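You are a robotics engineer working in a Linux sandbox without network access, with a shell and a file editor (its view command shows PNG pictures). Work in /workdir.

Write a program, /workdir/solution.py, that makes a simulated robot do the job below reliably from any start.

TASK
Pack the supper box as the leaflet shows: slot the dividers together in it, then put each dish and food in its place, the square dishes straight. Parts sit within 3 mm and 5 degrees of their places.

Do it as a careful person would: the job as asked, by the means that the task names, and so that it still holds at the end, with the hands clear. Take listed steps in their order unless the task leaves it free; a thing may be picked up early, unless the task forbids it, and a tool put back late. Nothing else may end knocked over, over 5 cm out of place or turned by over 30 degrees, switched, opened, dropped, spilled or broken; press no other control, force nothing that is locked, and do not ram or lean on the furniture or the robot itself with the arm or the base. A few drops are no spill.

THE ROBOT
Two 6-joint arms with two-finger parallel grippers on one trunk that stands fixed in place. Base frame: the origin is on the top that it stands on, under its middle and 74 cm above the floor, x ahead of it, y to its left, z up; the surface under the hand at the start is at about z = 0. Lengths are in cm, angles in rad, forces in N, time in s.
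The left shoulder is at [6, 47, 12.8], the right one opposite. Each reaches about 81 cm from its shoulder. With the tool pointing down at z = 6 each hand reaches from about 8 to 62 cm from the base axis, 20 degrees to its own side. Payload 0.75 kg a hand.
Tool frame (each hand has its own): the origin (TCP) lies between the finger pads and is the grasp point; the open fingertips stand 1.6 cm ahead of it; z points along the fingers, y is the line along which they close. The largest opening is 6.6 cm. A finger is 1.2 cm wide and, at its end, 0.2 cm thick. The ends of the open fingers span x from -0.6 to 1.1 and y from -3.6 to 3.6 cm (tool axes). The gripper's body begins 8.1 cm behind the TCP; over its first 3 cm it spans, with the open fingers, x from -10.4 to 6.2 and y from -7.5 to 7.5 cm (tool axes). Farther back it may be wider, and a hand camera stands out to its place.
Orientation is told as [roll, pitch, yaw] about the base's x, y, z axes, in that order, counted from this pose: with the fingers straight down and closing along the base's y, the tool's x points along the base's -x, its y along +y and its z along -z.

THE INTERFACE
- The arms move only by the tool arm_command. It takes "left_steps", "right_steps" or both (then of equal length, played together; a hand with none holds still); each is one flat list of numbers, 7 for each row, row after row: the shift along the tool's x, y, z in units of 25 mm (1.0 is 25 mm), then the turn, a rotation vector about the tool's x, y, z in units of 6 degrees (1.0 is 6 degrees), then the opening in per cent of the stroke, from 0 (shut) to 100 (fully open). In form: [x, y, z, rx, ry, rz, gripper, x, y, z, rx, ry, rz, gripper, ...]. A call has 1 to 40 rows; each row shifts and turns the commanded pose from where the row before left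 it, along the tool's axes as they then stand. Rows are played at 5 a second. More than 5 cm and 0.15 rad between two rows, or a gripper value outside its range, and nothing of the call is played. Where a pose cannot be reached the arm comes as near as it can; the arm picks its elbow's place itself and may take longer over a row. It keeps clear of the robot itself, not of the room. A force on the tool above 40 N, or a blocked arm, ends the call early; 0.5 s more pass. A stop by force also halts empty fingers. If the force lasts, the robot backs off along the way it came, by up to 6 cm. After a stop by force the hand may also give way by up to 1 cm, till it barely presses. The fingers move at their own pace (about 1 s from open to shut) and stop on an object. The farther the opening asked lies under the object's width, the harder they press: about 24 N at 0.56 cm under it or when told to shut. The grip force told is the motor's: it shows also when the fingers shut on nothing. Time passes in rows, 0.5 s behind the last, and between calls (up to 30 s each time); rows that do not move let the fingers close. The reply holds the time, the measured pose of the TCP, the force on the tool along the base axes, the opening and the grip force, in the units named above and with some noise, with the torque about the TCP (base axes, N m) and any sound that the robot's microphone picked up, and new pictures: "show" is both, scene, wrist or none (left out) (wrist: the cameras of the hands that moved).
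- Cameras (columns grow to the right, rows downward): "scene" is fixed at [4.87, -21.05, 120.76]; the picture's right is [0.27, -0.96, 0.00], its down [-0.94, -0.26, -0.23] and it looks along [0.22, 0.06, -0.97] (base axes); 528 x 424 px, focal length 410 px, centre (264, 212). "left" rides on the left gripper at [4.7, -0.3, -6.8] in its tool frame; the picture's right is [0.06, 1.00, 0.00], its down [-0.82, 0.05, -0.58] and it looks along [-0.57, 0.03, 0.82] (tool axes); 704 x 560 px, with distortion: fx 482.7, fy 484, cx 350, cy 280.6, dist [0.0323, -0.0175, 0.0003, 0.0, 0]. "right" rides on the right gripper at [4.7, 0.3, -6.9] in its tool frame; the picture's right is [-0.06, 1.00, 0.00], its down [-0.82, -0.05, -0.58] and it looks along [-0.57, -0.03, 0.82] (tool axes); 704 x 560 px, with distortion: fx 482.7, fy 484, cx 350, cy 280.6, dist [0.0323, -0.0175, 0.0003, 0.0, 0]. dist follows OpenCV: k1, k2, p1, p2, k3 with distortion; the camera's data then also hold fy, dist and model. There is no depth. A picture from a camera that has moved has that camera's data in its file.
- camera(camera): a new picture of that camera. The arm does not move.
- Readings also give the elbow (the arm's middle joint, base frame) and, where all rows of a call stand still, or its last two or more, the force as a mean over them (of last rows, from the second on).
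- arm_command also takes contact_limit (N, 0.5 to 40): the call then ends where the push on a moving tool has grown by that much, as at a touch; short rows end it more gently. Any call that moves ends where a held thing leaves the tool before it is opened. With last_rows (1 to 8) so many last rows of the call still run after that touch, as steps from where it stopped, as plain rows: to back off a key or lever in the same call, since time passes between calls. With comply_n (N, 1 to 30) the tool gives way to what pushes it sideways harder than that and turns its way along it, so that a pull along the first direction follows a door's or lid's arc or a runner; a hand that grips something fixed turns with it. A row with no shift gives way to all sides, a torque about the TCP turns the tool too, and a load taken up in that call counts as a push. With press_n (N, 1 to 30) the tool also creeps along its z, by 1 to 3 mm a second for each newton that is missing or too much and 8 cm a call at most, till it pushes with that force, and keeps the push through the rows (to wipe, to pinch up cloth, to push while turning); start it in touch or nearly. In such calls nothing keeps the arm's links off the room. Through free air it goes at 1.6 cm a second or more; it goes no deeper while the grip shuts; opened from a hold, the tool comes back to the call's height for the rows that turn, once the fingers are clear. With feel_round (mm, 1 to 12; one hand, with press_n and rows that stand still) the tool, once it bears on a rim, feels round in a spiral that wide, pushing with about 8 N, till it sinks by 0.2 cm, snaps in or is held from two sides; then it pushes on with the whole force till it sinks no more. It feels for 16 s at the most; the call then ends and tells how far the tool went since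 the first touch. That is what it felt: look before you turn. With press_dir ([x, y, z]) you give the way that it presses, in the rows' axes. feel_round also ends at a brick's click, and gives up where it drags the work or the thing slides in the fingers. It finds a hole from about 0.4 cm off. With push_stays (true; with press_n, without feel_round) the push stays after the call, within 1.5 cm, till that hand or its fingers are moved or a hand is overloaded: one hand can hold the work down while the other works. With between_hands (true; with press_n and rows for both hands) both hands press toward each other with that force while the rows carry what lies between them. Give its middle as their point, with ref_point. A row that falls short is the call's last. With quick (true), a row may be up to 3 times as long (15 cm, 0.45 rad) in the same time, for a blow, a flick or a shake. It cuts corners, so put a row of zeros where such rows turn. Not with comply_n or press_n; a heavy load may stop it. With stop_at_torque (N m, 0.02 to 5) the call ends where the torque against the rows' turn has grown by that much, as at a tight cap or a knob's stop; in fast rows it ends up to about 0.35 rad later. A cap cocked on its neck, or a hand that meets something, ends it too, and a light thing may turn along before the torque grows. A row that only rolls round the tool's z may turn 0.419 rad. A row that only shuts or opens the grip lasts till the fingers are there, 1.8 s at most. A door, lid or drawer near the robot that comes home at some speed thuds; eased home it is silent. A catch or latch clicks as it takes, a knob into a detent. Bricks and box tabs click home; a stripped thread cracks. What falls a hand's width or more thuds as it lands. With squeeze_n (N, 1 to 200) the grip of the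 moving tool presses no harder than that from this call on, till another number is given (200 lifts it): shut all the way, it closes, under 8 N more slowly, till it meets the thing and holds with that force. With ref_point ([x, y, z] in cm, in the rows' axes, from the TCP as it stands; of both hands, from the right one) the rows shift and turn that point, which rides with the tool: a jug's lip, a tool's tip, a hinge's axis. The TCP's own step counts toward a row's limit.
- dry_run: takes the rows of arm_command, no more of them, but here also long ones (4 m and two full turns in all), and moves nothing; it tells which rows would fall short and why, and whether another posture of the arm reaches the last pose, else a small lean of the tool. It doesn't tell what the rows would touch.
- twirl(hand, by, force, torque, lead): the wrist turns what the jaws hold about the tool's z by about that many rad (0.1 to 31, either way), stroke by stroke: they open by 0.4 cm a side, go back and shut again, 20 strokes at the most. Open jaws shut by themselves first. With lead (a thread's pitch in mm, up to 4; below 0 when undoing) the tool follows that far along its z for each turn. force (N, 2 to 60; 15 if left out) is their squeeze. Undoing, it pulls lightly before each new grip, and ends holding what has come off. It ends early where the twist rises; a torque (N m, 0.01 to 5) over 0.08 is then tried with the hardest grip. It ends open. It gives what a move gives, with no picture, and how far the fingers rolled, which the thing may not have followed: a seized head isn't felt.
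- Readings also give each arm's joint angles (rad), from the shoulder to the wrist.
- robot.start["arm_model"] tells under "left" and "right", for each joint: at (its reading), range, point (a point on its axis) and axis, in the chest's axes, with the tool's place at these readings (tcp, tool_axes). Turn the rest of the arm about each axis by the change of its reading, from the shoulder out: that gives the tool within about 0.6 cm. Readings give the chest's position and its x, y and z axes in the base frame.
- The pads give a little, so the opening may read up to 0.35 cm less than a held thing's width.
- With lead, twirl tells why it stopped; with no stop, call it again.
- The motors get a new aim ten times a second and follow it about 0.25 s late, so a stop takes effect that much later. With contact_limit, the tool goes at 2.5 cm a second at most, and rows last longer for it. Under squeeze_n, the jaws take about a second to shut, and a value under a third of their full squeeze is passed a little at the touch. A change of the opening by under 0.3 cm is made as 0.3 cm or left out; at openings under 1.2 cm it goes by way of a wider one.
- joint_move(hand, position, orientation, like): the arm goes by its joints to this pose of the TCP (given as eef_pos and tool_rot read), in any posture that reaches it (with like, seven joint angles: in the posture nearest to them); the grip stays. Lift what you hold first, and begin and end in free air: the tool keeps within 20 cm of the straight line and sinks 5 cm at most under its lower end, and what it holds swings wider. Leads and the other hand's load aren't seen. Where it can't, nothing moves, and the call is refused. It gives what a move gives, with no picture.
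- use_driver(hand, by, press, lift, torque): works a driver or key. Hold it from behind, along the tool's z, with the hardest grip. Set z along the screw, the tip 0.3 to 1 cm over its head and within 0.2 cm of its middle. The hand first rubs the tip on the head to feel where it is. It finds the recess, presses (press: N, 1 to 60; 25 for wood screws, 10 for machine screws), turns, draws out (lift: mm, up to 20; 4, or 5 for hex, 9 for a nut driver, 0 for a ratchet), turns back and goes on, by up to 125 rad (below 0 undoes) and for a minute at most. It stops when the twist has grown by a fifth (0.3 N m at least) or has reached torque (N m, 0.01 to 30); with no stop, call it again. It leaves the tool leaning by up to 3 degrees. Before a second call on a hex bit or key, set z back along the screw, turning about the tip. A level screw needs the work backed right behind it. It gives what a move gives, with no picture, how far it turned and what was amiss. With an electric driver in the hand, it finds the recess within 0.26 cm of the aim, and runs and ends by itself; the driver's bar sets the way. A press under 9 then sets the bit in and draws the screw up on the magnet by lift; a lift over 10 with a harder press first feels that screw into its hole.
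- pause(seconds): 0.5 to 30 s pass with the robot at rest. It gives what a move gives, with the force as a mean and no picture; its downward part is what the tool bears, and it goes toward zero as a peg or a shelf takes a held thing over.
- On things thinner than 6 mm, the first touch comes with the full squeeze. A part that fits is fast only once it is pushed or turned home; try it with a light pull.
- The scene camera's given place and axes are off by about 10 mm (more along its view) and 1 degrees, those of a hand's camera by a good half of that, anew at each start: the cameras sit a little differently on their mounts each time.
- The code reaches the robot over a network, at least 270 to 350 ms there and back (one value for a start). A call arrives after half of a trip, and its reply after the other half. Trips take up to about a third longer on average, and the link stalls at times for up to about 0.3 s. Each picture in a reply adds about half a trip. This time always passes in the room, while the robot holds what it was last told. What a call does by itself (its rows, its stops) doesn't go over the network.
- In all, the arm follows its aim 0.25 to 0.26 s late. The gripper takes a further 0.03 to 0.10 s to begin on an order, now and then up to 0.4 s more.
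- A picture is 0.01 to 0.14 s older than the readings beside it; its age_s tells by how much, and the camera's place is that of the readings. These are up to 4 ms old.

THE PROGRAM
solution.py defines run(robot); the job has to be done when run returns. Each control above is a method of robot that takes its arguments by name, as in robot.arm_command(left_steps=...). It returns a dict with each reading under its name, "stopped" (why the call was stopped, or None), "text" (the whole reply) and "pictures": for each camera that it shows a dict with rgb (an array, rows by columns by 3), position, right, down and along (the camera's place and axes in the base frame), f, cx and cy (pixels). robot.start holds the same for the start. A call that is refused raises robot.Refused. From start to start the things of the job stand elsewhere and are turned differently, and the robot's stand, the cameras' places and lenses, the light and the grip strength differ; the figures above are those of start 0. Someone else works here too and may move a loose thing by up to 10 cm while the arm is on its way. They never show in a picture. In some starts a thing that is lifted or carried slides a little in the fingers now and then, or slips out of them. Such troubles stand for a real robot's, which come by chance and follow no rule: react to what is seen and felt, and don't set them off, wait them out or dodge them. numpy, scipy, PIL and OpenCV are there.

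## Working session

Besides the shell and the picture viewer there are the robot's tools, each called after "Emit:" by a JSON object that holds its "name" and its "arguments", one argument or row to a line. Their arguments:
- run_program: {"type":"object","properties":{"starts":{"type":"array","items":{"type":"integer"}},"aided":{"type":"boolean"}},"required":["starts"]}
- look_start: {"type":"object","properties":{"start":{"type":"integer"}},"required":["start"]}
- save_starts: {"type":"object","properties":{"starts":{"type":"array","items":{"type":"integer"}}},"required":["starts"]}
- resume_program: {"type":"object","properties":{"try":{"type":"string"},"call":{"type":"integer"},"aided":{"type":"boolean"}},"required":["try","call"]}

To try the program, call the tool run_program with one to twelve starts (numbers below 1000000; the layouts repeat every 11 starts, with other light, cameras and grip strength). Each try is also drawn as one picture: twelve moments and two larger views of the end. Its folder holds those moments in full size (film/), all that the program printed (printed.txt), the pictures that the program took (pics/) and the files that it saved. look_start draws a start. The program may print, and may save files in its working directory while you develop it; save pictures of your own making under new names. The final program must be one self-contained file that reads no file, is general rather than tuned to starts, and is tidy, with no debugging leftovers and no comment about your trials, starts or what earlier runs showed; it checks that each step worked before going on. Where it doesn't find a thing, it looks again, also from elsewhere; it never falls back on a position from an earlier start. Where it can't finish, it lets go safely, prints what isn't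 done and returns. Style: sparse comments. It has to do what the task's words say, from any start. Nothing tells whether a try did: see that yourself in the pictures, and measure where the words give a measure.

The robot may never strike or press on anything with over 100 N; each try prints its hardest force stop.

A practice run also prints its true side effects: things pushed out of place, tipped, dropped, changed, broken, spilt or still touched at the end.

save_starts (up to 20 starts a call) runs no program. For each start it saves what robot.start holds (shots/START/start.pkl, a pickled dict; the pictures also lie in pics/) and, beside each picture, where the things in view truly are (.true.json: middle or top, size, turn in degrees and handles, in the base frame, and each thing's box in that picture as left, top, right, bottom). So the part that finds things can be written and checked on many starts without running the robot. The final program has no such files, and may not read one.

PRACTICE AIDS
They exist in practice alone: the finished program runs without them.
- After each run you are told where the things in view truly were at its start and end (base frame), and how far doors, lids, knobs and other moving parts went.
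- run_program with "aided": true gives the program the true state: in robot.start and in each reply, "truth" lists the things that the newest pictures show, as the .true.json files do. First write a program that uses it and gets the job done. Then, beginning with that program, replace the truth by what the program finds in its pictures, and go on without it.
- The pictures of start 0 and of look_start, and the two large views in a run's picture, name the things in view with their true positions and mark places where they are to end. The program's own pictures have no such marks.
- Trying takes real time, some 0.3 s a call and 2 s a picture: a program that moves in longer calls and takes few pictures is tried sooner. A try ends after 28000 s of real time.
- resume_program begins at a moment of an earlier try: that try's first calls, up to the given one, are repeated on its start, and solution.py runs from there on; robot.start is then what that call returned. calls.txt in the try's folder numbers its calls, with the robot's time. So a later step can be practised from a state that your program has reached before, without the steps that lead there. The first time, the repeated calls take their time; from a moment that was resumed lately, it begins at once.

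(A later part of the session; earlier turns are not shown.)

View /workdir/runs/061_start134/film.png

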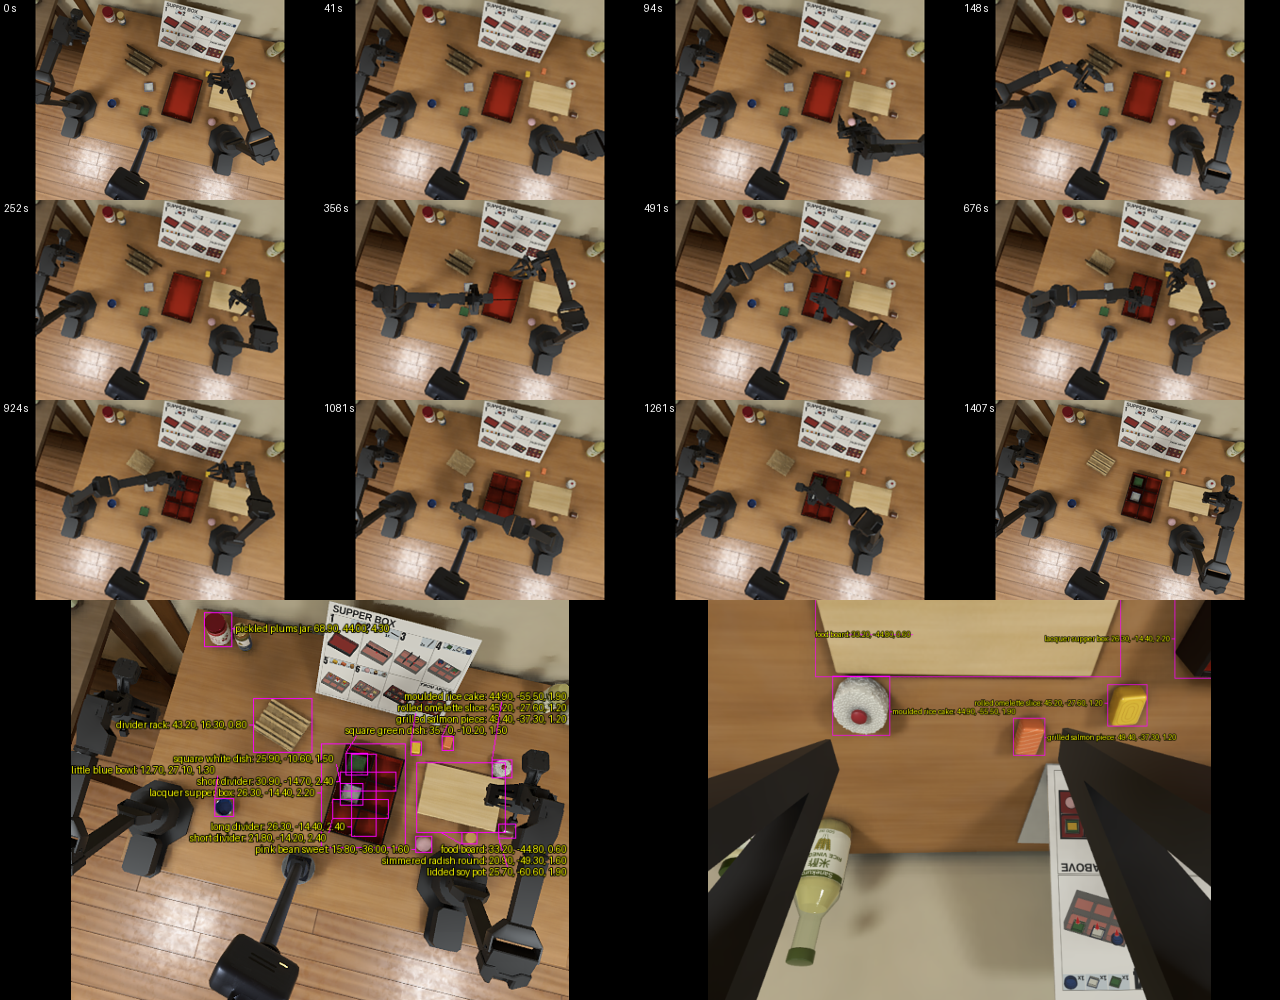

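View /workdir/runs/061_start133/film.png

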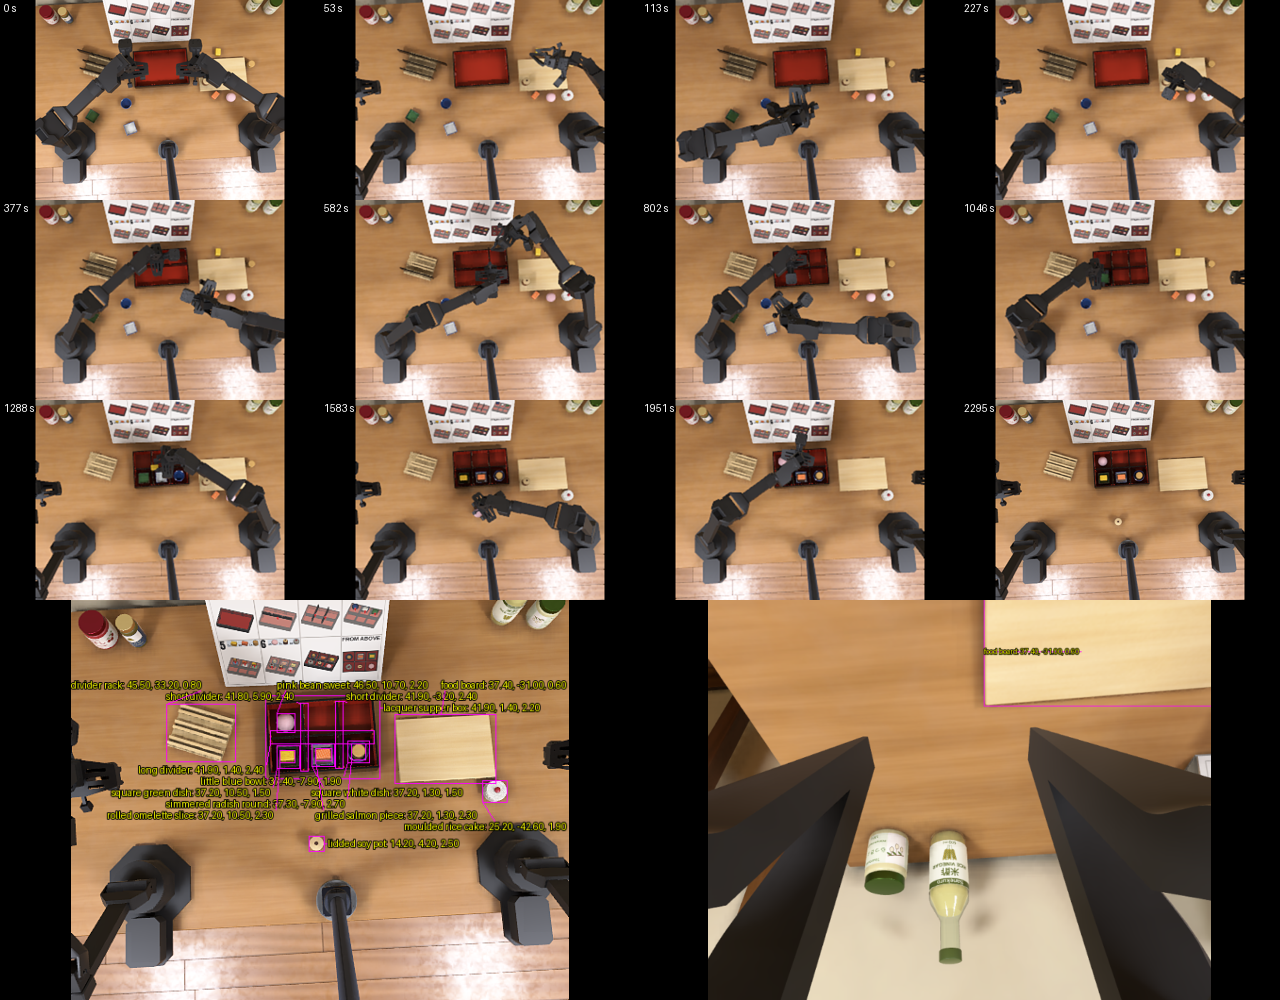

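```bash
cd /workdir; cat src/60_motion.py; sed -n 1,200p src/20_arm.py
```

```text
# ---------------------------------------------------------------- moving and looking

TRAVEL_HEIGHT = 7.0
POLE = [block(0, 0, 60, 2.5, 60), block(0, 0, 2, 5, 2.5)]
BEHIND_POLE = [block(-10, 0, 60, 10, 4, 60)]
STANDS = [part for y in (47, -47) for part in (block(6, y, 8, 5.5, 8), block(6, y, 1, 9.7, 1.5))]
BACK_OF_TABLE = [block(66, 0, 14, 17, 90, 14)]
PANTRY_CORNERS = [block(74, 52, 5, 10, 20, 5), block(74, -62, 10, 10, 21, 10.5)]
TABLE = grid(np.arange(2, 72, 4), np.arange(-70, 54, 4), [1.5])


class Cell:
    """The two arms and what stands in their way."""

    def __init__(self, robot):
        self.arms = [Arm(robot, 'left'), Arm(robot, 'right')]
        self.random = np.random.default_rng(0)
        self.furniture = BACK_OF_TABLE
        self.box = None

    def other(self, arm):
        return self.arms[arm is self.arms[0]]

    def nearer(self, point):
        return sorted(self.arms, key=lambda arm: length(arm.shoulder[:3, 3] - point))

    def surroundings(self):
        return self.furniture + POLE + STANDS

    def leeway(self, centres, radii):
        return np.minimum(distance_to(self.furniture + POLE + BEHIND_POLE, centres, radii),
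                          distance_to(STANDS, centres[..., :-6, :], radii[:-6]))

    def room(self, arm, joints, floor=TRAVEL_HEIGHT, mate=None):
        """How far the arm is, at these joints, from the floor level, the furniture and the other arm."""
        centres, radii = arm.balls(joints)
        room = np.minimum(self.leeway(centres, radii), reserve(joints)) - 1.4
        others, sizes = self.other(arm).balls(mate)
        squares = ((centres ** 2).sum(-1)[..., None] + (others ** 2).sum(-1)[..., None, :]
                   - 2 * centres @ np.swapaxes(others, -1, -2))
        room = np.minimum(room, (np.sqrt(np.abs(squares)) - radii[:, None] - sizes).min((-1, -2)) - 2)
        return np.minimum(room, (centres[..., 2] - radii).min(-1) - floor)

    def route(self, arm, goal):
        """Joint positions that lead away from anything too near and to goal through free air, or None."""
        def folded(joints, share):
            return joints + share * (PARKED - joints) * [0, 1, 1, 1, 1, 0]

        start = arm.joints
        if self.room(arm, start) < 0:
            steps = self.random.normal(0, 0.04, (200, 6))
            start = start + steps[np.argmax(self.room(arm, start + steps) - stiffness(start + steps) - 10 * length(steps))]
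        rooms = self.room(arm, np.array([start, goal])) - 0.2
        middle = (start + goal) / 2
        ways = [[]] + [[folded(middle, share)] for share in (0.15, 0.3, 0.6)]
        ways += [[folded(start, share), folded(goal, share)] for share in (0.2, 0.5, 1)]
        for near in ([middle], [folded(start, 0.3), folded(goal, 0.3)]):
            ways += list(near + self.random.normal(0, 0.45, (60, len(near), 6)) * [1, 0.6, 0.6, 1, 1, 2])
        for way in ways:
            stops = [start, *way, goal]
            joints = np.vstack([np.linspace(a, b, int(np.abs(b - a).max() / 0.06) + 4)[1:]
                                for a, b in zip(stops, stops[1:])])
            needed = np.minimum(np.clip(rooms.min(), -1.3, 0), rooms[0] + 8 * np.abs(joints - start).max(1))
            if all(map(within_limits, way)) and outreach(joints).min() > 6 and (self.room(arm, joints) > needed).all():
                return stops
        return None

    def travel(self, arm, goal):
        way = self.route(arm, goal)
        if way is None and self.park(self.other(arm)):
            way = self.route(arm, goal)
        if way is None:
            raise Trouble(f'the {arm.name} arm has no free way')
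        arm.follow(way, 2.5 if arm.held else 4.0)
        arm.swing()

    def park(self, arm):
        """Folds an empty arm away; tells whether it moved."""
        way = None if arm.held or np.abs(arm.joints - PARKED).max() < 0.1 else self.route(arm, PARKED)
        if way:
            arm.follow(way, 4.0)
        return bool(way)

    def viewpoints(self, arm, points, distance, elevation, blocks=(), count=1500, targets=None):
        """Random joint positions that aim the camera at the targets, with the points that each sees."""
        targets = points.mean(0)[None] if targets is None else targets
        azimuth, roll = self.random.uniform(-np.pi, np.pi, (2, count))
        cameras = turn(Z, azimuth) @ turn(Y, np.pi / 2 + self.random.uniform(*elevation, count) * DEG) @ turn(Z, roll)
        cameras[:, :3, 3] = (self.random.choice(targets, count)
                             - self.random.uniform(*distance, (count, 1)) * cameras[:, :3, 2])
        cameras = cameras @ turn(X, -self.random.uniform(0.02, 0.25, count))
        joints = arm.solve(cameras @ inverse(arm.mount))
        good = within_limits(joints) & (distance_to(STANDS, moved(cameras @ inverse(arm.mount), GRIPPER[:, :3])) > 9)
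        joints, cameras = joints[good], cameras[good]
        seen = ~marked(finger_mask(arm, FULL_OPENING, 20), project(arm.lens, moved(inverse(cameras), points)))
        eyes = cameras[:, None, :3, 3]
        seen &= ~blocked([*blocks, *POLE], eyes, points[None])
        centres, radii = self.other(arm).balls()
        for centre, radius in zip(centres[radii > 0], radii[radii > 0]):
            part = np.clip(((centre - eyes) * (points - eyes)).sum(2) / ((points - eyes) ** 2).sum(2), 0, 1)
            seen &= length(eyes + part[..., None] * (points - eyes) - centre) > radius + 0.5
        return joints, cameras, seen

    def snap(self, arm):
        view = arm.picture()
        self.other(arm).read(arm.reply)
        view.mate = self.other(arm).joints
        view.hide(self.other(arm))
        return view

    def visit(self, arm, joints, costs):
        """Takes a picture from the cheapest of the joint positions that can be reached."""
        order = np.argsort(costs)[:300]
        order = order[np.isfinite(costs[order])]
        for k in order[self.room(arm, joints[order]) > 0.5][:4] if len(order) else ():
            way = self.route(arm, joints[k])
            if way:
                arm.jaws = FULL_OPENING
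                try:
                    arm.follow(way, 4.0)
                    return self.snap(arm)
                except Trouble as trouble:
                    print(f'Looking round: {trouble}.')
        return None

    def look(self, arm, points, distance, elevation, blocks=(), unlike=None):
        """Takes a picture of the points, from another side than the view unlike; None if it cannot."""
        joints, cameras, seen = self.viewpoints(arm, points, distance, elevation, [*blocks, *self.furniture])
        rays = cameras[:, :3, 3] - points.mean(0)
        costs = 10 * (1 - seen.mean(1)) + 0.25 * length(joints - arm.joints) + 0.06 * length(rays)
        if unlike:
            costs += 4 * np.maximum(unit(rays) @ unit(unlike.camera[:3, 3] - points.mean(0)), 0.3)
        return self.visit(arm, joints, np.where(seen.mean(1) > 0.4, costs, np.inf))

    def survey(self, count, views=()):
        """Adds pictures from high up, count for each arm, of the parts of the table seen least."""
        views = list(views)
        for arm in self.arms:
            self.park(self.other(arm))
            side = TABLE[TABLE[:, 1] * np.sign(arm.shoulder[1, 3]) > -12]
            for _ in range(count):
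                joints, cameras, seen = self.viewpoints(arm, side, (38, 56), (50, 90), count=3000, targets=side)
                lack = np.maximum(1 - sum(view.weight(side) * view.sees(side) for view in views), 0.05)
                gain = np.minimum(view_weight(cameras[:, None, :3, 3] - side) * seen, lack).sum(1)
                views += filter(None, [self.visit(arm, joints, 2 * length(joints - arm.joints) - gain)])
        return views

    def calibration_poses(self, arm, count):
        """Views of the box that differ as much as can be, in a short order."""
        joints, _, seen = self.viewpoints(arm, moved(self.box, BOX_RIM), (24, 48), (38, 90), self.furniture, 5000)
        joints = joints[np.argsort(-seen.mean(1))[:max((seen.mean(1) > 0.7).sum(), 60)][:400]]
        joints = joints[self.room(arm, joints) > 3]
        if len(joints) < count:
            raise Trouble(f'the {arm.name} arm cannot look at the box')
        scaled = joints * [3, 1.5, 1.5, 1, 1, 0.6]
        chosen = [0]
        while len(chosen) < count:
            chosen.append(length(scaled[:, None] - scaled[chosen]).min(1).argmax())
        poses, rest = [arm.joints], list(joints[chosen])
        while rest:
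            poses.append(rest.pop(length(np.array(rest) - poses[-1]).argmin()))
        return poses[1:]

    def calibrate(self):
        """Calibrates both arms on the box and returns the pictures taken."""
        for arm in self.arms:
            arm.set_errors(np.zeros(18))
        views, sightings = self.survey(3), []
        fingers = {arm: measure_fingers([view for view in views if view.arm is arm]) for arm in self.arms}
        self.box = spot_box(views)
        if self.box is None:
            raise Trouble('the box was not found')
        for arm in self.arms[::-1]:
            self.park(self.other(arm))
            own = []
            for joints in self.calibration_poses(arm, 10):
                for view in filter(None, [self.visit(arm, joints[None], np.zeros(1))]):
                    views.append(view)
                    own += filter(None, [sight_box(view, self.box)])
                    self.box = adjust([arm], self.box, own, fingers) if own else self.box
            if len(own) < 6:
                raise Trouble(f'the {arm.name} camera saw too little of the box')
            sightings += own
            fingers[arm] = measure_fingers([view for view in views if view.arm is arm])
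            balance([view for view in views if view.arm is arm])
        self.box = adjust(self.arms, self.box, sightings, fingers)
        misfits = [np.median(np.abs(matches.misses(inverse(view.camera) @ self.box))) for view, matches in sightings]
        note('calibrated', self.box, len(sightings), max(misfits))
        if sorted(misfits)[-2] > 2:
            raise Trouble('the pictures of the box do not agree')
        for view in views:
            view.hide(self.other(view.arm))
        return views

# ---------------------------------------------------------------- arm

# The tool frame used here has its origin between the fingertips.
TIP = shift(0.36, 0, 1.55)
UPPER_ARM, FOREARM, WRIST = (5.96, 0, 30.0), 30.0, 19.97
JOINT_LOW = np.array([-2.9, -1.3, 0.6, -1.6, 0.25, -2.95])
JOINT_HIGH = np.array([2.9, 1.16, 2.75, 1.6, 2.1, 2.95])
SWING = np.array([0.5, 1.8, -2.0, 0.9, 0.9, 0.7]) * DEG
WIDEST_BAND = np.array([0.07, 1.5, 0.45, 0.1, 0.1, 0.05]) * DEG
STIFFNESS = np.array([200, 230, 230, 90, 115, 40]) * 100  # N cm per rad
ROW_UNITS = np.array([2.5] * 3 + [6 * DEG] * 3)
FULL_OPENING = 6.6
PARKED = np.array([0.0, -0.55, 2.0, 0.0, 1.45, 0.0])

# One finger as cross-sections: z, least and most x, inner and outer y from the pad.
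FINGER = np.array([[0.0, -0.51, 0.5, 0.0, 0.17], [-5.2, -2.37, 1.52, 0.51, 2.47],
                   [-6.0, -2.7, 2.2, 0.58, 2.6], [-7.2, -3.15, 2.55, 0.65, 2.7]])
# Rail, camera, motor and bracket of the gripper as balls: x, y, z, radius.
GRIPPER = np.array([(-0.4, y, -11.8, 2.6) for y in np.linspace(-5.8, 5.8, 5)]
                   + [(-0.4, y, -8.8, 2.2) for y in (-4.4, -2, 2, 4.4)]
                   + [(4.8, 0, -9.4, 1.4), (2.6, 0, -10.2, 1.2), (-9.8, 0, -11.9, 1.4), (-8.2, 0, -14.6, 3.2),
                      (-4.5, 0, -15.5, 2.2), (-0.4, 0, -15.5, 3.4), (-0.4, 0, -19, 3.6), (-0.4, 0, -22, 4.2)])
# The robot keeps its hand, taken as wide open, out of these zones under the shoulder.
KEEP_OUT = [block(0, 0, -12.8, 11.3, 9.3), block(0, 0, -12.8, 6.2, 15)]


def links(joints):
    """Upper arm, forearm and TCP as seen from the shoulder."""
    q = np.moveaxis(joints, -1, 0)
    upper = turn(Z, q[0]) @ turn(Y, q[1])
    fore = upper @ shift(*UPPER_ARM) @ turn(Y, q[2])
    tcp = fore @ shift(z=FOREARM) @ turn(Z, q[3]) @ turn(Y, q[4]) @ turn(Z, q[5]) @ shift(z=WRIST)
    return upper, fore, tcp


def joints_for(tcp):
    wrist = tcp[..., :3, 3] - WRIST * tcp[..., :3, 2]
    upper, crook = np.hypot(UPPER_ARM[0], UPPER_ARM[2]), np.arctan2(UPPER_ARM[0], UPPER_ARM[2])
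    bend = np.arccos(np.clip((length(wrist) ** 2 - upper ** 2 - FOREARM ** 2) / (2 * upper * FOREARM), -1, 1))
    waist = np.arctan2(wrist[..., 1], wrist[..., 0])
    shoulder = (np.arctan2(length(wrist[..., :2]), wrist[..., 2]) - crook
                - np.arctan2(FOREARM * np.sin(bend), upper + FOREARM * np.cos(bend)))
    rest = turn(Y, -shoulder - bend - crook) @ turn(Z, -waist) @ tcp
    return np.stack([waist, shoulder, bend + crook, np.arctan2(rest[..., 1, 2], rest[..., 0, 2]),
                     np.arccos(np.clip(rest[..., 2, 2], -1, 1)), np.arctan2(rest[..., 2, 1], -rest[..., 2, 0])], -1)


def outreach(joints):
    """How far the wrist is from the waist's axis."""
    shoulder, elbow = joints[..., 1], joints[..., 2]
    return UPPER_ARM[0] * np.cos(shoulder) + UPPER_ARM[2] * np.sin(shoulder) + FOREARM * np.sin(shoulder + elbow)


def within_limits(joints):
    return ((joints > JOINT_LOW) & (joints < JOINT_HIGH)).all(-1) & (outreach(joints) > 8)


def stiffness(joints):
    """A cost that grows toward the ends of the joints' ranges."""
    return np.exp(np.minimum(np.abs(joints - (JOINT_LOW + JOINT_HIGH) / 2) - (JOINT_HIGH - JOINT_LOW) / 2, 1) / 0.15).sum(-1)


def paced(start, end, pace):
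    """Joint positions on the way to end, one for each row of at most pace cm."""
    steps = np.diff(links(np.linspace(start, end, 21))[2], axis=0) * 20
    rows = max(length(steps[:, :3, 3]).max() / pace, length(steps[:, :3, :3].reshape(20, 9)).max() / 0.195)
    return list(np.linspace(start, end, int(rows) + 2)[1:])


def bearing(joints):
    """How far the aim must lead the joints for each newton with which the hand is to push down."""
    return (links(joints)[2] - links(joints + 1e-5 * np.eye(6))[2])[:, 2, 3] / 1e-5 / STIFFNESS


def pointing(yaw, tilt=0.0):
    """Fingers down, then tipped about their closing axis toward the heading yaw."""
    return turn(Z, yaw) @ turn(Y, np.pi - tilt)


def finger_points(opening, sides, depths, across=2):
    x0, x1, y0, y1 = (np.interp(depths, -FINGER[:, 0], column) for column in FINGER.T[1:])
    return np.vstack([np.c_[x, side * (opening / 2 + y), -np.asarray(depths)]
                      for side in sides for x in np.linspace(x0, x1, across) for y in (y0, y1)])


def hand_balls(opening, fine=False):
    depths = np.r_[np.linspace(0, 4, 11), 5.2, 7.2] if fine else np.linspace(0, 7.2, 7)
    points = finger_points(opening, (1, -1), depths, 2 + fine)
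    return np.vstack([points, GRIPPER[:, :3]]), np.r_[np.zeros(len(points)), GRIPPER[:, 3]]


def reserve(joints):
    points, radii = hand_balls(FULL_OPENING)
    return distance_to(KEEP_OUT, moved(links(joints)[2] @ TIP, points), radii)


class Arm:
    """One arm with its camera. Its joints have friction, so each is led beyond its goal."""

    def __init__(self, robot, name):
        self.robot, self.name = robot, name
        self.shoulder = shift(6, 47 if name == 'left' else -47, 12.8)
        self.read(robot.start)
        picture = robot.start['pictures'][name]
        camera = shift(*picture['position'])
        camera[:3, :3] = Rotation.from_matrix(np.c_[picture['right'], picture['down'], picture['along']]).as_matrix()
        self.given_mount = inverse(self.tcp @ TIP) @ camera
        self.lens = np.array([[picture['f'], 0, picture['cx']], [0, picture['fy'], picture['cy']], [0, 0, 1]])
        self.size = picture['rgb'].shape[1::-1]
        self.undistortion = cv2.initUndistortRectifyMap(self.lens, np.array(picture['dist'], float), None,
                                                        self.lens, self.size, cv2.CV_32FC1)
        self.set_errors(np.zeros(18))
        self.aim, self.sag, self.band, self.way = self.tcp, np.zeros(6), np.zeros(6), np.zeros(6)
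        self.jaws = self.opening
        self.held, self.hold, self.width = None, None, None
        self.gain = np.full(3, 1 / 150)

    def set_errors(self, errors):
        """Joint zeros, the stand and the camera mount, six numbers each."""
        self.errors = errors
        self.base = self.shoulder @ motion(errors[6:12])
        self.mount = motion(errors[12:]) @ self.given_mount

    def read(self, reply):
        self.reply = reply
        self.tcp = shift(*reply[self.name + '_eef_pos']) @ np.diag([-1.0, 1, -1, 1])
        self.tcp[:3, :3] = Rotation.from_euler('xyz', reply[self.name + '_tool_rot']).as_matrix() @ self.tcp[:3, :3]
        self.joints = joints_for(inverse(self.shoulder) @ self.tcp)
        self.opening = reply[self.name + '_opening']

    def tool(self, joints=None):
        """Where the fingertips truly are at these readings."""
        return self.base @ links((self.joints if joints is None else joints) + self.errors[:6])[2] @ TIP

    def load(self):
        return self.tool() @ self.hold

    def solve(self, tool):
        return joints_for(inverse(self.base) @ tool @ inverse(TIP)) - self.errors[:6]

    def balls(self, joints=None):
        """Centres and radii of balls that cover the load, the hand, the forearm and the upper arm."""
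        upper, fore, tcp = (self.base @ link
                            for link in links((self.joints if joints is None else joints) + self.errors[:6]))
        along, (hand, radii) = np.linspace(0.15, 1, 6)[:, None], hand_balls(self.opening)
        load = moved(self.hold, self.held.kind.hull) if self.held else np.zeros((0, 3))
        centres = np.concatenate([moved(tcp @ TIP, np.vstack([load, hand])),
                                  moved(fore, along * [0, 0, FOREARM]), moved(upper, along * UPPER_ARM)], -2)
        return centres, np.r_[np.zeros(len(load)), radii, np.full(12, 4.5)]

    def play(self, aims, **options):
        """Sends joint aims as rows."""
        for k in range(0, len(aims), 40):
            aim, steps = self.aim, []
            for joints in aims[k:k + 40]:
                row = np.round(offset(aim, self.shoulder @ links(joints)[2]) / ROW_UNITS, 4)
                aim = aim @ motion(row * ROW_UNITS)
                steps += [*row.tolist(), round(float(np.clip(self.jaws / FULL_OPENING, 0, 1)) * 100, 1)]
            try:
                self.read(self.robot.arm_command(**{self.name + '_steps': steps}, **options))
            except self.robot.Refused as refusal:
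                raise Trouble(f'a move of the {self.name} arm was refused ({refusal})') from refusal
            self.aim = aim
            if self.reply['stopped'] or 'out of reach' in self.reply['text']:
                self.aim, self.way = self.tcp, np.zeros(6)
                raise Trouble(f'the {self.name} arm was stopped ({self.reply["stopped"] or "out of reach"})')

    def aimed(self):
        return joints_for(inverse(self.shoulder) @ self.aim)

    def follow(self, path, pace=3.5, learn=0.0):
        """Goes through the joint positions of path at pace cm a row."""
        aims, here = [self.aimed()], self.joints
        for goal in path:
            way = np.where(np.abs(goal - here) > 0.03 * DEG, np.sign(goal - here), self.way)
            lead = self.sag + way * self.band
            if (way != self.way).any():
                aims += paced(aims[-1], here + lead, 3.5)
            aims += paced(aims[-1], goal + lead, pace)
            here, self.way = goal, way
        self.play(aims[1:])
        self.sag = np.clip(self.sag + learn * (here - self.joints), -3 * DEG, 3 * DEG)

    def swing(self):
        """Moves the joints slowly to and fro, which shows the middle and the width of their dead bands here."""
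        middle, leads = self.joints + self.sag, []
        for way in (1, -1):
            self.play(np.linspace(self.aimed(), middle + way * SWING, 8)[1:])
            leads.append(self.aimed() - self.joints)
        self.sag, self.way = np.mean(leads, 0), -np.sign(SWING)
        self.band = np.minimum(np.abs(leads[0] - leads[1]) / 2, WIDEST_BAND)
        note('swing', self.name, self.sag / DEG, self.band / DEG)

    def line(self, start, end):
        step = offset(start, end)
        parts = int(max(length(step[:3]) / 1.5, length(step[3:]) / 0.1)) + 1
        return self.solve(np.array([start @ motion(step * k / parts) for k in range(1, parts + 1)]))

    def slide(self, *tools, pace=1.2, learn=0.7):
```

```bash
cd /workdir; sed -n '200,$p' src/20_arm.py; grep -n "_DISH\b\|^BOWL\|^POT\|^RICE\|^SWEET\|^RADISH\|^SALMON\|^OMELETTE" -A3 src/50_things.py | head -70
```

```text
    def slide(self, *tools, pace=1.2, learn=0.7):
        """Goes through the tool poses on straight lines."""
        path = np.vstack([self.line(*pair) for pair in zip((self.tool(),) + tools, tools)])
        if np.abs(np.diff(np.vstack([self.joints, path]), axis=0)).max() > 0.6:
            raise Trouble(f'the {self.name} arm has no straight way')
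        self.follow(path, pace, learn)

    def nudge(self, tool, tries=1):
        """Shifts the aim by what the hand lacks to tool, which leaves the friction in the joints as it is."""
        for _ in range(tries):
            step = (self.shoulder @ links(self.solve(tool))[2] - self.tcp)[:3, 3]
            if length(step) < 0.15:
                break
            rows = int(length(step) / 0.5) + 1
            aims = np.array([shift(*step * k / rows) @ self.aim for k in range(1, rows + 1)])
            self.play(joints_for(inverse(self.shoulder) @ aims))

    def trim(self, pose, hold, points, slack):
        """Brings the points of a thing at hold in the hand within slack of their places at pose, in free air.

        The wrist moves in uneven steps, so this takes some tries. The shoulder, which sticks most, is left out."""
        def misses(joints):
            return ((moved(inverse(pose) @ self.tool(joints) @ hold, points) - points) / slack).reshape(*joints.shape[:-1], -1)

        ease = np.array([1, 0, 0.3, 1, 1, 1]) * 0.5 * DEG
        for k in range(30):
            errors = misses(self.joints)
            note('trim', k, errors.reshape(-1, 3) * slack)
            if np.abs(errors).max() < 1 + k / 40:
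                return True
            if np.abs(errors.reshape(-1, 3) * slack).max() > 1:
                raise Trouble(f'the load of the {self.name} arm is out of line')
            slopes = (misses(self.joints + 0.01 * np.diag(ease)) - errors) * 100
            step = -0.6 * ease * np.linalg.solve(slopes @ slopes.T + np.eye(6), slopes @ errors)
            self.play([self.aimed() + step] * 2)
        return False

    def settle(self, pose, hold, points, slack, way=(0, 0, -1)):
        """Comes along a way until the points of a thing at hold in the hand are within slack of their places at pose."""
        tool = pose @ inverse(hold)
        for k in range(6):
            self.slide(shift(*np.multiply(way, -0.6)) @ tool, tool, pace=0.4, learn=0.6)
            miss = moved(inverse(pose) @ self.tool() @ hold, points) - points
            note('settle', self.name, k, np.abs(miss).max(0))
            if (np.abs(miss) < np.multiply(slack, 1 + k / 6)).all():
                break

    def press(self, lowest, most):
        """Pushes straight down, with up to most newtons, till the fingertips are at lowest or sink no more."""
        start, force = self.tool(), 6
        while force <= most and self.tool()[2, 3] > lowest and self.reply[self.name + '_ft_force'][2] < 29:
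            height = self.tool()[2, 3]
            joints = self.solve(shift(z=height - 0.25 - start[2, 3]) @ start)
            self.play(np.linspace(self.aimed(), joints + self.sag + force * bearing(joints), 4)[1:])
            force += 4 * (height - self.tool()[2, 3] < 0.15)
            note('press', force, (self.tool() - start)[:3, 3], self.reply[self.name + '_ft_force'])

    def relax(self):
        """Aims at the middle of the dead bands, where the joints neither push nor creep."""
        self.play(paced(self.aimed(), self.joints + self.sag, 0.5))
        self.way = np.zeros(6)

    def set_jaws(self, opening, squeeze=200):
        """Sets the jaws and waits till they stand still."""
        self.jaws, before = opening, np.inf
        while abs(self.opening - before) > 0.15:
            before = self.opening
            self.play([self.aimed()] * 2, squeeze_n=squeeze)

    def picture(self):
        self.play([self.aimed()], show='wrist')
        return View(self, self.reply['pictures'][self.name]['rgb'])

195:WHITE_DISH, GREEN_DISH = dish('white dish', WHITE, BLUE), dish('green dish', GREEN, UMBER)
196:BOWL = Kind('blue bowl', 0, [(ON_SIDE, 0.7), (UPSIDE_DOWN, 0.8)],
197-            [(lathe((1.98, 0), (2.41, 0.44), (2.79, 2.45), (2.74, 2.5)), BLUE)], walls=8)
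198:RADISH = Kind('radish', 0, [(ON_SIDE, 0.95)], [(lathe((1.52, 0), (1.75, 0.26), (1.75, 2.84), (1.52, 3.1)), OCHRE)])
199:SALMON = Kind('salmon', 180, [(ON_SIDE, 0.85), (ON_END, 0.85)], [(pillow((4.02, 2.63, 2.3), 0.45), ORANGE)])
200:OMELETTE = Kind('omelette', 180, [(ON_SIDE, 0.85), (ON_END, 0.85)], [(pillow((3.8, 2.8, 2.42), 0.53), YELLOW)])
201:RICE = Kind('rice cake', 0, [(ON_SIDE, 0.8), (UPSIDE_DOWN, 0.7)],
202-            [(lathe((2.53, 0), (2.69, 0.34), (2.69, 2.63), (2.54, 2.89)), WHITE),
203-             (lathe((0.28, 2.85), (0.66, 3.03), (0.81, 3.31), (0.66, 3.59), (0.28, 3.78)), RED)])
204:POT = Kind('soy pot', 0, [(ON_SIDE, 0.95)],
205-           [(lathe((1.51, 0), (1.87, 0.38), (1.87, 3.18), (1.7, 3.68)), BROWN),
206-            (lathe((1.78, 3.68), (1.78, 4.1)), CREAM), (lathe((0.27, 4.1), (0.5, 4.92)), BROWN)])
207:SWEET = Kind('bean sweet', 0, [(UPSIDE_DOWN, 0.8)],
208-             [(lathe((1.8, 0), (2.39, 0.45), (2.43, 1.1), (2.27, 1.9), (1.66, 2.6), (0.8, 2.98), (0.1, 3.1)), PINK)])
209-
210-
```

```bash
cd /workdir; sed -n 1,196p src/50_things.py; grep -n "LEAFLET_STAND" -B1 -A3 src/50_things.py | head -40
```

```text
# ---------------------------------------------------------------- things

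ANY = (-999, 999)
BLUE, GREEN, YELLOW = ((205, 270), (0.2, 2), ANY), ((52, 160), (0.2, 2), ANY), ((37, 60), (0.5, 2), (0.6, 9))
WHITE, PINK, RED = (ANY, (-1, 0.24), (0.6, 9)), ((-40, 16), (0.09, 0.42), (0.7, 9)), ((-20, 4), (0.4, 2), ANY)
ORANGE, OCHRE = ((13, 24.5), (0.42, 2), (0.85, 9)), ((32.5, 41), (0.44, 0.75), (0.7, 9))
BROWN, CREAM, BLACK = ((12, 28), (0.25, 2), (0.25, 0.95)), ((34, 46), (0.2, 0.5), (0.85, 9)), (ANY, ANY, (-1, 0.48))
UMBER, PAPER = ((0, 50), ANY, (0, 0.75)), (ANY, (-1, 0.13), (0.7, 9))
GLOSS, DULL = (ANY, ANY, ANY, (-1, 0.25)), (ANY, ANY, (-1, 0.9), (-1, 0.19))


def lathe(*profile):
    """A round body from its radii at some heights."""
    angles = np.arange(40) * np.pi / 20
    return np.vstack([np.c_[r * np.cos(angles), r * np.sin(angles), np.full(40, z)] for r, z in profile])


def square(*profile):
    return np.vstack([grid((-r, r), (-r, r), [z]) for r, z in profile])


def pillow(size, radius=0.0):
    ball = unit(grid(*[(0, 0.41, 1)] * 3)[1:]) * radius + np.array(size) / 2 - radius
    return np.unique(np.vstack([ball * signs for signs in corners((2, 2, 2))]), axis=0) + [0, 0, size[2] / 2]


class Kind:
    """A shape of convex, coloured parts, with its origin in the middle of its bounds.

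    It looks the same after a turn by period degrees, and may lie in one of the falls (attitude, odds)."""

    def __init__(self, name, period, falls, parts, marks=(), walls=0, floors=(0, 1.2), screens=(), sheen=None):
        self.name, self.period, self.floors, self.sheen = name, period * DEG, floors, sheen
        self.rests = [(np.eye(4), 1), *falls]
        self.size = np.ptp(np.vstack([part for part, _ in parts]), axis=0)
        self.parts = [(part - [0, 0, self.size[2] / 2], colour) for part, colour in [*parts, *marks]]
        self.solids, self.screens, self.hollow = len(parts), list(screens), walls > 0
        self.points = np.vstack([part for part, _ in self.parts])
        self.radius = length(self.points).max()
        x, y, z = self.size / 2
        self.hull = grid(np.linspace(-x, x, int(x) + 2), (-y, y), (-z, z))
        self.blocks = [block(0, 0, 0, x, y, z) if period else block(0, 0, 0, x, z)]
        if walls:
            self.blocks = [(turn(Z, k * 2 * np.pi / walls) @ shift(x - 0.16), np.array([0.16, x * np.tan(np.pi / walls), z]))
                           for k in range(walls)]

    def foot(self, pose):
        return moved(pose, self.points)[:, 2].min()

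    def resting(self, pose, floor):
        return shift(z=floor - self.foot(pose)) @ pose

    def outline(self, pose, count, blocks=(), marks=True):
        """Points, tangents and part numbers of the edges that a camera sees of the shape at this pose."""
        parts = [part for part, _ in self.parts[:None if marks else self.solids]]
        spacing = 2 * np.pi * min(self.radius, 7) / length(pose[:3, 3]) / count
        pieces, fronts = [], []
        for k in np.argsort([length(moved(pose, part).mean(0)) for part in parts]):
            pixels = np.float32(project(np.eye(3), moved(pose, parts[k])) * 500)
            ring = parts[k][cv2.convexHull(pixels, returnPoints=False)[:, 0]]
            runs, rays = np.roll(ring, -1, 0) - ring, unit(moved(pose, ring))
            planes = np.cross(rays, np.roll(rays, -1, 0))
            ends = np.cumsum(length(planes))
            places = np.arange(spacing / 2, ends[-1], spacing)
            side = np.searchsorted(ends, places)
            points = ring[side] + runs[side] * (1 - (ends[side] - places) / length(planes)[side])[:, None]
            seen = ~blocked([*blocks, *carried(pose, self.screens)], np.zeros((1, 3)), moved(pose, points))
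            for front in fronts:
                seen &= (unit(moved(pose, points)) @ front.T).min(1) < -0.005
            fronts.append(unit(planes))
            pieces.append((points[seen], unit(runs[side])[seen], np.full(seen.sum(), k)))
        return map(np.concatenate, zip(*pieces))

    def tints(self, view, pixels, parts):
        """How well the pixels, a row for each point, have the colour of that point's part."""
        fit = np.zeros(pixels.shape[:2], np.float32)
        for k in np.unique(parts):
            fit[parts == k] = sample(tint(view, self.sheen or self.parts[k][1]), pixels[parts == k])
        return fit

    def match(self, view, pose, reach, blocks=()):
        points, tangents, parts = self.outline(pose, 40 + 12 * min(self.radius, 7), blocks)

        def strength(lines, colours):
            step, outward = colours[:, 4:] - colours[:, :-4], 2.5 * (lines[:, 2:3] - lines[:, :1])
            inside, outside = (self.tints(view, lines[:, 2:-2] + way * outward, parts) for way in (-1, 1))
            rise = np.sqrt(length(2 * step - step.mean(2, keepdims=True)) / 7)
            return rise * (1 + (inside - outside) * (0.8 if reach > 3 else 0.3))

        return view.match(pose, points, tangents, reach, strength)

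    def sides(self, view, pose, steps, width, blocks, marks):
        """Colour fit just inside and just outside the outline for each shift, where it is seen, and the parts."""
        back = inverse(view.camera)
        count = (20 + 3 * min(self.radius, 7)) * np.clip(0.3 / width, 0.5, 2)
        points, tangents, parts = self.outline(back @ pose, count, carried(back, blocks), marks)
        points, tangents = moved(back @ pose, points), tangents @ (back @ pose)[:3, :3].T
        pixels = project(view.lens, points[:, None] + steps @ back[:3, :3].T)
        outward = (unit(np.cross(tangents, points))[:, :2] * width * view.lens[0, 0] / points[:, 2:])[:, None]
        seen = ~marked(view.hidden, pixels) & (points[:, 2:] > 2)
        return self.tints(view, pixels - outward, parts), self.tints(view, pixels + outward, parts), seen, parts

    def contrast(self, views, pose, steps, width=0.3, blocks=(), fees=0.0):
        """How well the right colours end at the outline, at the best shift of the pose, and that pose."""
        total, count = 0, 0
        for view in views:
            inside, outside, seen, _ = self.sides(view, pose, steps, width, blocks, False)
            total, count = total + ((inside - outside) * seen).sum(0), count + np.maximum(seen.sum(0), 0.7 * len(seen))
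        scores = total / np.maximum(count, 1) - fees
        return scores.max(), shift(*steps[scores.argmax()]) @ pose

    def colouring(self, views, pose, blocks=()):
        """How well each colour shows, in the part where it shows best."""
        samples = [self.sides(view, pose, np.zeros((1, 3)), 0.13, blocks, True) for view in views]
        inside, _, seen, parts = map(np.concatenate, zip(*samples))
        inside, parts, best = inside[seen], parts[seen[:, 0]], {}
        for k in np.unique(parts):
            colour = self.parts[k][1]
            best[colour] = max(best.get(colour, 0), min(1, 2 * inside[parts == k].mean()))
        return np.mean([*best.values()] or [0])

    def fit(self, views, pose, spread, reaches, blocks=(), play=0.04, frame=np.eye(4)):
        """Returns the fitted pose and the share of the outline that lies on edges."""
        screens = {view: carried(inverse(view.camera), blocks) for view in views}
        return refine(pose, spread, reaches, [(view, view.camera) for view in views],
                      lambda view, at, reach: self.match(view, at, reach, screens[view]), play, frame)[:2]

    def has_room(self, pose, blocks):
        spine = moved(pose, np.linspace(-0.45, 0.45, 9)[:, None] * self.size * [1, 0, 0])
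        return self.hollow or np.median(distance_to(blocks, spine[:, None])) > 0.2

    def confirm(self, views, pose, blocks):
        """Fits the shape at rest close to a pose; returns a score up to 1 and the pose."""
        pose, share = self.fit(views, pose, [1, 1, 0.06, 0.01, 0.01, 0.3], (9, 5, 3, 3), blocks)
        if 0.3 < share < 0.65 and len(views) > 1:
            loose = [1, 1, 0.6] + [0.8 / self.radius] * 3
            leaning, better = self.fit(views, pose, loose, (9, 9, 5, 3, 3), blocks)
            pose, share = (leaning, better - 0.12) if better - 0.12 > share else (pose, share)
        contrast, _ = self.contrast(views, pose, np.zeros((1, 3)), blocks=blocks)
        _, odds = max(self.rests, key=lambda rest: np.abs(rest[0][2, :2]) @ np.abs(pose[2, :2]) + rest[0][2, 2] * pose[2, 2])
        odds *= self.has_room(pose, blocks) and self.foot(pose) > -0.7
        return odds * share * self.colouring(views, pose, blocks) * min(1, 0.4 + 1.5 * contrast), pose

    def align(self, views, near, attitude, floor, blocks):
        """The best contrast and pose at rest in an attitude, about a level pose."""
        stages = [(np.arange(0, max(self.period if abs(attitude[2, 2]) > 0.5 else 2 * np.pi, 0.02) - 0.01, 15 * DEG), 2, 2)]
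        if self.radius > 6:
            stages = [(np.array([-3, 0, 3]) * DEG, 7, 5), (np.arange(-2, 3) * DEG, 2, 1)]
        for yaws, along, across in stages:
            steps = grid(np.linspace(-along, along, 17), np.arange(-across, across + 0.1, 0.25), [0]) @ near[:3, :3].T
            poses = [self.resting(near @ turn(Z, yaw) @ attitude, floor) for yaw in yaws]
            contrast, pose = max((self.contrast(views, pose, steps, blocks=blocks) for pose in poses), key=first)
            near = flat(*pose[:2, 3], heading(pose))
        return contrast, pose

    def seek(self, views, near, blocks):
        """The best score and pose of the shape at rest about a level pose."""
        best = 0, None
        for (attitude, odds), floor in itertools.product(self.rests, self.floors):
            contrast, pose = self.align(views, near, attitude, floor, blocks) if best[0] < odds else (0, None)
            if contrast > 0.1:
                best = max(best, self.confirm(views, pose, blocks), key=first)
        return best

    def spot(self, views, blocks, count, within=True):
        """Scores and poses at the likeliest places in a part of the map, the best first."""
        height, found = self.size[2] * 0.6 + min(self.floors), []
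        for colour, part in {colour: part for part, colour in self.parts[self.solids - 1::-1]}.items():
            charts, seen = map(np.array, zip(*[view.from_above(tint(view, colour), height) for view in views]))
            weights = np.array([view.weight(MAP) for view in views]) * seen
            chart = (charts * weights).sum(0) / (weights.sum(0) + 0.1) * within
            chart[distance_to(blocks, MAP[..., None, :] + [0, 0, 1.7]) < 0] = 0
            extent = np.ptp(part, axis=0)[:2]
            size = np.maximum(0.8 * extent, extent - 1.2) + 0.4
            for near in rectangles(chart, size, 1.8, 1 if self.radius < 6 else 45, count):
                chosen = best_views(views, moved(near, corners(self.size * [0.7, 0.7, 0])) + [0, 0, height], blocks)
                for yaw in (0, np.pi)[:1 + (self.period > 4)] if chosen else ():
                    found.append(self.seek(chosen, near @ turn(Z, yaw), blocks))
        return sorted([pair for pair in found if pair[0]], key=first, reverse=True)


def best_views(views, points, blocks, count=3):
    worth = [view.weight(points).mean() * (view.sees(points) & ~blocked(blocks, view.camera[None, :3, 3], points)).mean() ** 3
             for view in views]
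    return [views[k] for k in np.argsort(worth)[::-1][:count] if worth[k] > 0.15 * max(worth)]


def dish(name, colour, rim):
    return Kind(name, 90, [(ON_SIDE, 0.6), (UPSIDE_DOWN, 0.65)], [(square((2.45, 0), (2.84, 1.78)), colour)],
                [(square((2.81, 1.79)), rim), (square((2.58, 1.8)), colour)], walls=4)


ON_SIDE, ON_END, UPSIDE_DOWN = turn(X, np.pi / 2), turn(Y, np.pi / 2), turn(X, np.pi)
WHITE_DISH, GREEN_DISH = dish('white dish', WHITE, BLUE), dish('green dish', GREEN, UMBER)
BOWL = Kind('blue bowl', 0, [(ON_SIDE, 0.7), (UPSIDE_DOWN, 0.8)],
301-LEAFLET = Kind('leaflet', 360, [], [(np.array([[x, y, z] for x in (-21, 21) for y, z in ((-9.6, 0), (4.3, 26.2))]), PAPER)])
302:LEAFLET_STAND = [(shift(y=-2.65) @ turn(X, 62 * DEG) @ shift(z=-2), np.array([21.2, 15, 2.1])), block(0, 4, -3, 21.2, 6, 10)]
303-
304-
305-def spot_leaflet(views):
```

```bash
cd /workdir; ls -d runs/0[45]*_start* runs/060* | awk -F_start '{ if ($2%11==1) print }' | head; grep -h "leaflet" runs/060_start122/log.txt; grep -h "soy pot" runs/060_start122/log.txt | grep -E "choose|deliver"; grep -c relay runs/0[56]*/log.txt | awk -F: '{print $2}' | sort -n | uniq -c
```

```text
runs/040_start56
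runs/046_start56
runs/047_start56
runs/048_start56
runs/049_start56
runs/050_start67
runs/051_start67
runs/052_start67
runs/054_start78
runs/055_start89
55 t152 r132 leaflet <67.77 5.55 13.30 y-90.8 t0.0> 0.76
675 t1662 r1465 choose soy pot 5.69 1.48 right 30.23 [ 0.13 -0.08 -0.41] 3.75
688 t1694 r1485 deliver soy pot right 0.88 0.45
708 t1739 r1520 choose soy pot 1.38 2.56 left 30.09 [-0. -0.15 -0.41] 3.75
720 t1765 r1540 deliver soy pot left 0.33 0.67
740 t1813 r1581 choose soy pot 1.26 1.83 left 30.39 [ 0.11 -0.11 -0.41] 3.75
751 t1838 r1601 deliver soy pot left 0.30 0.72
     28 0
     20 1
     21 2
     16 3
      3 4
      1 7
      1 22
```

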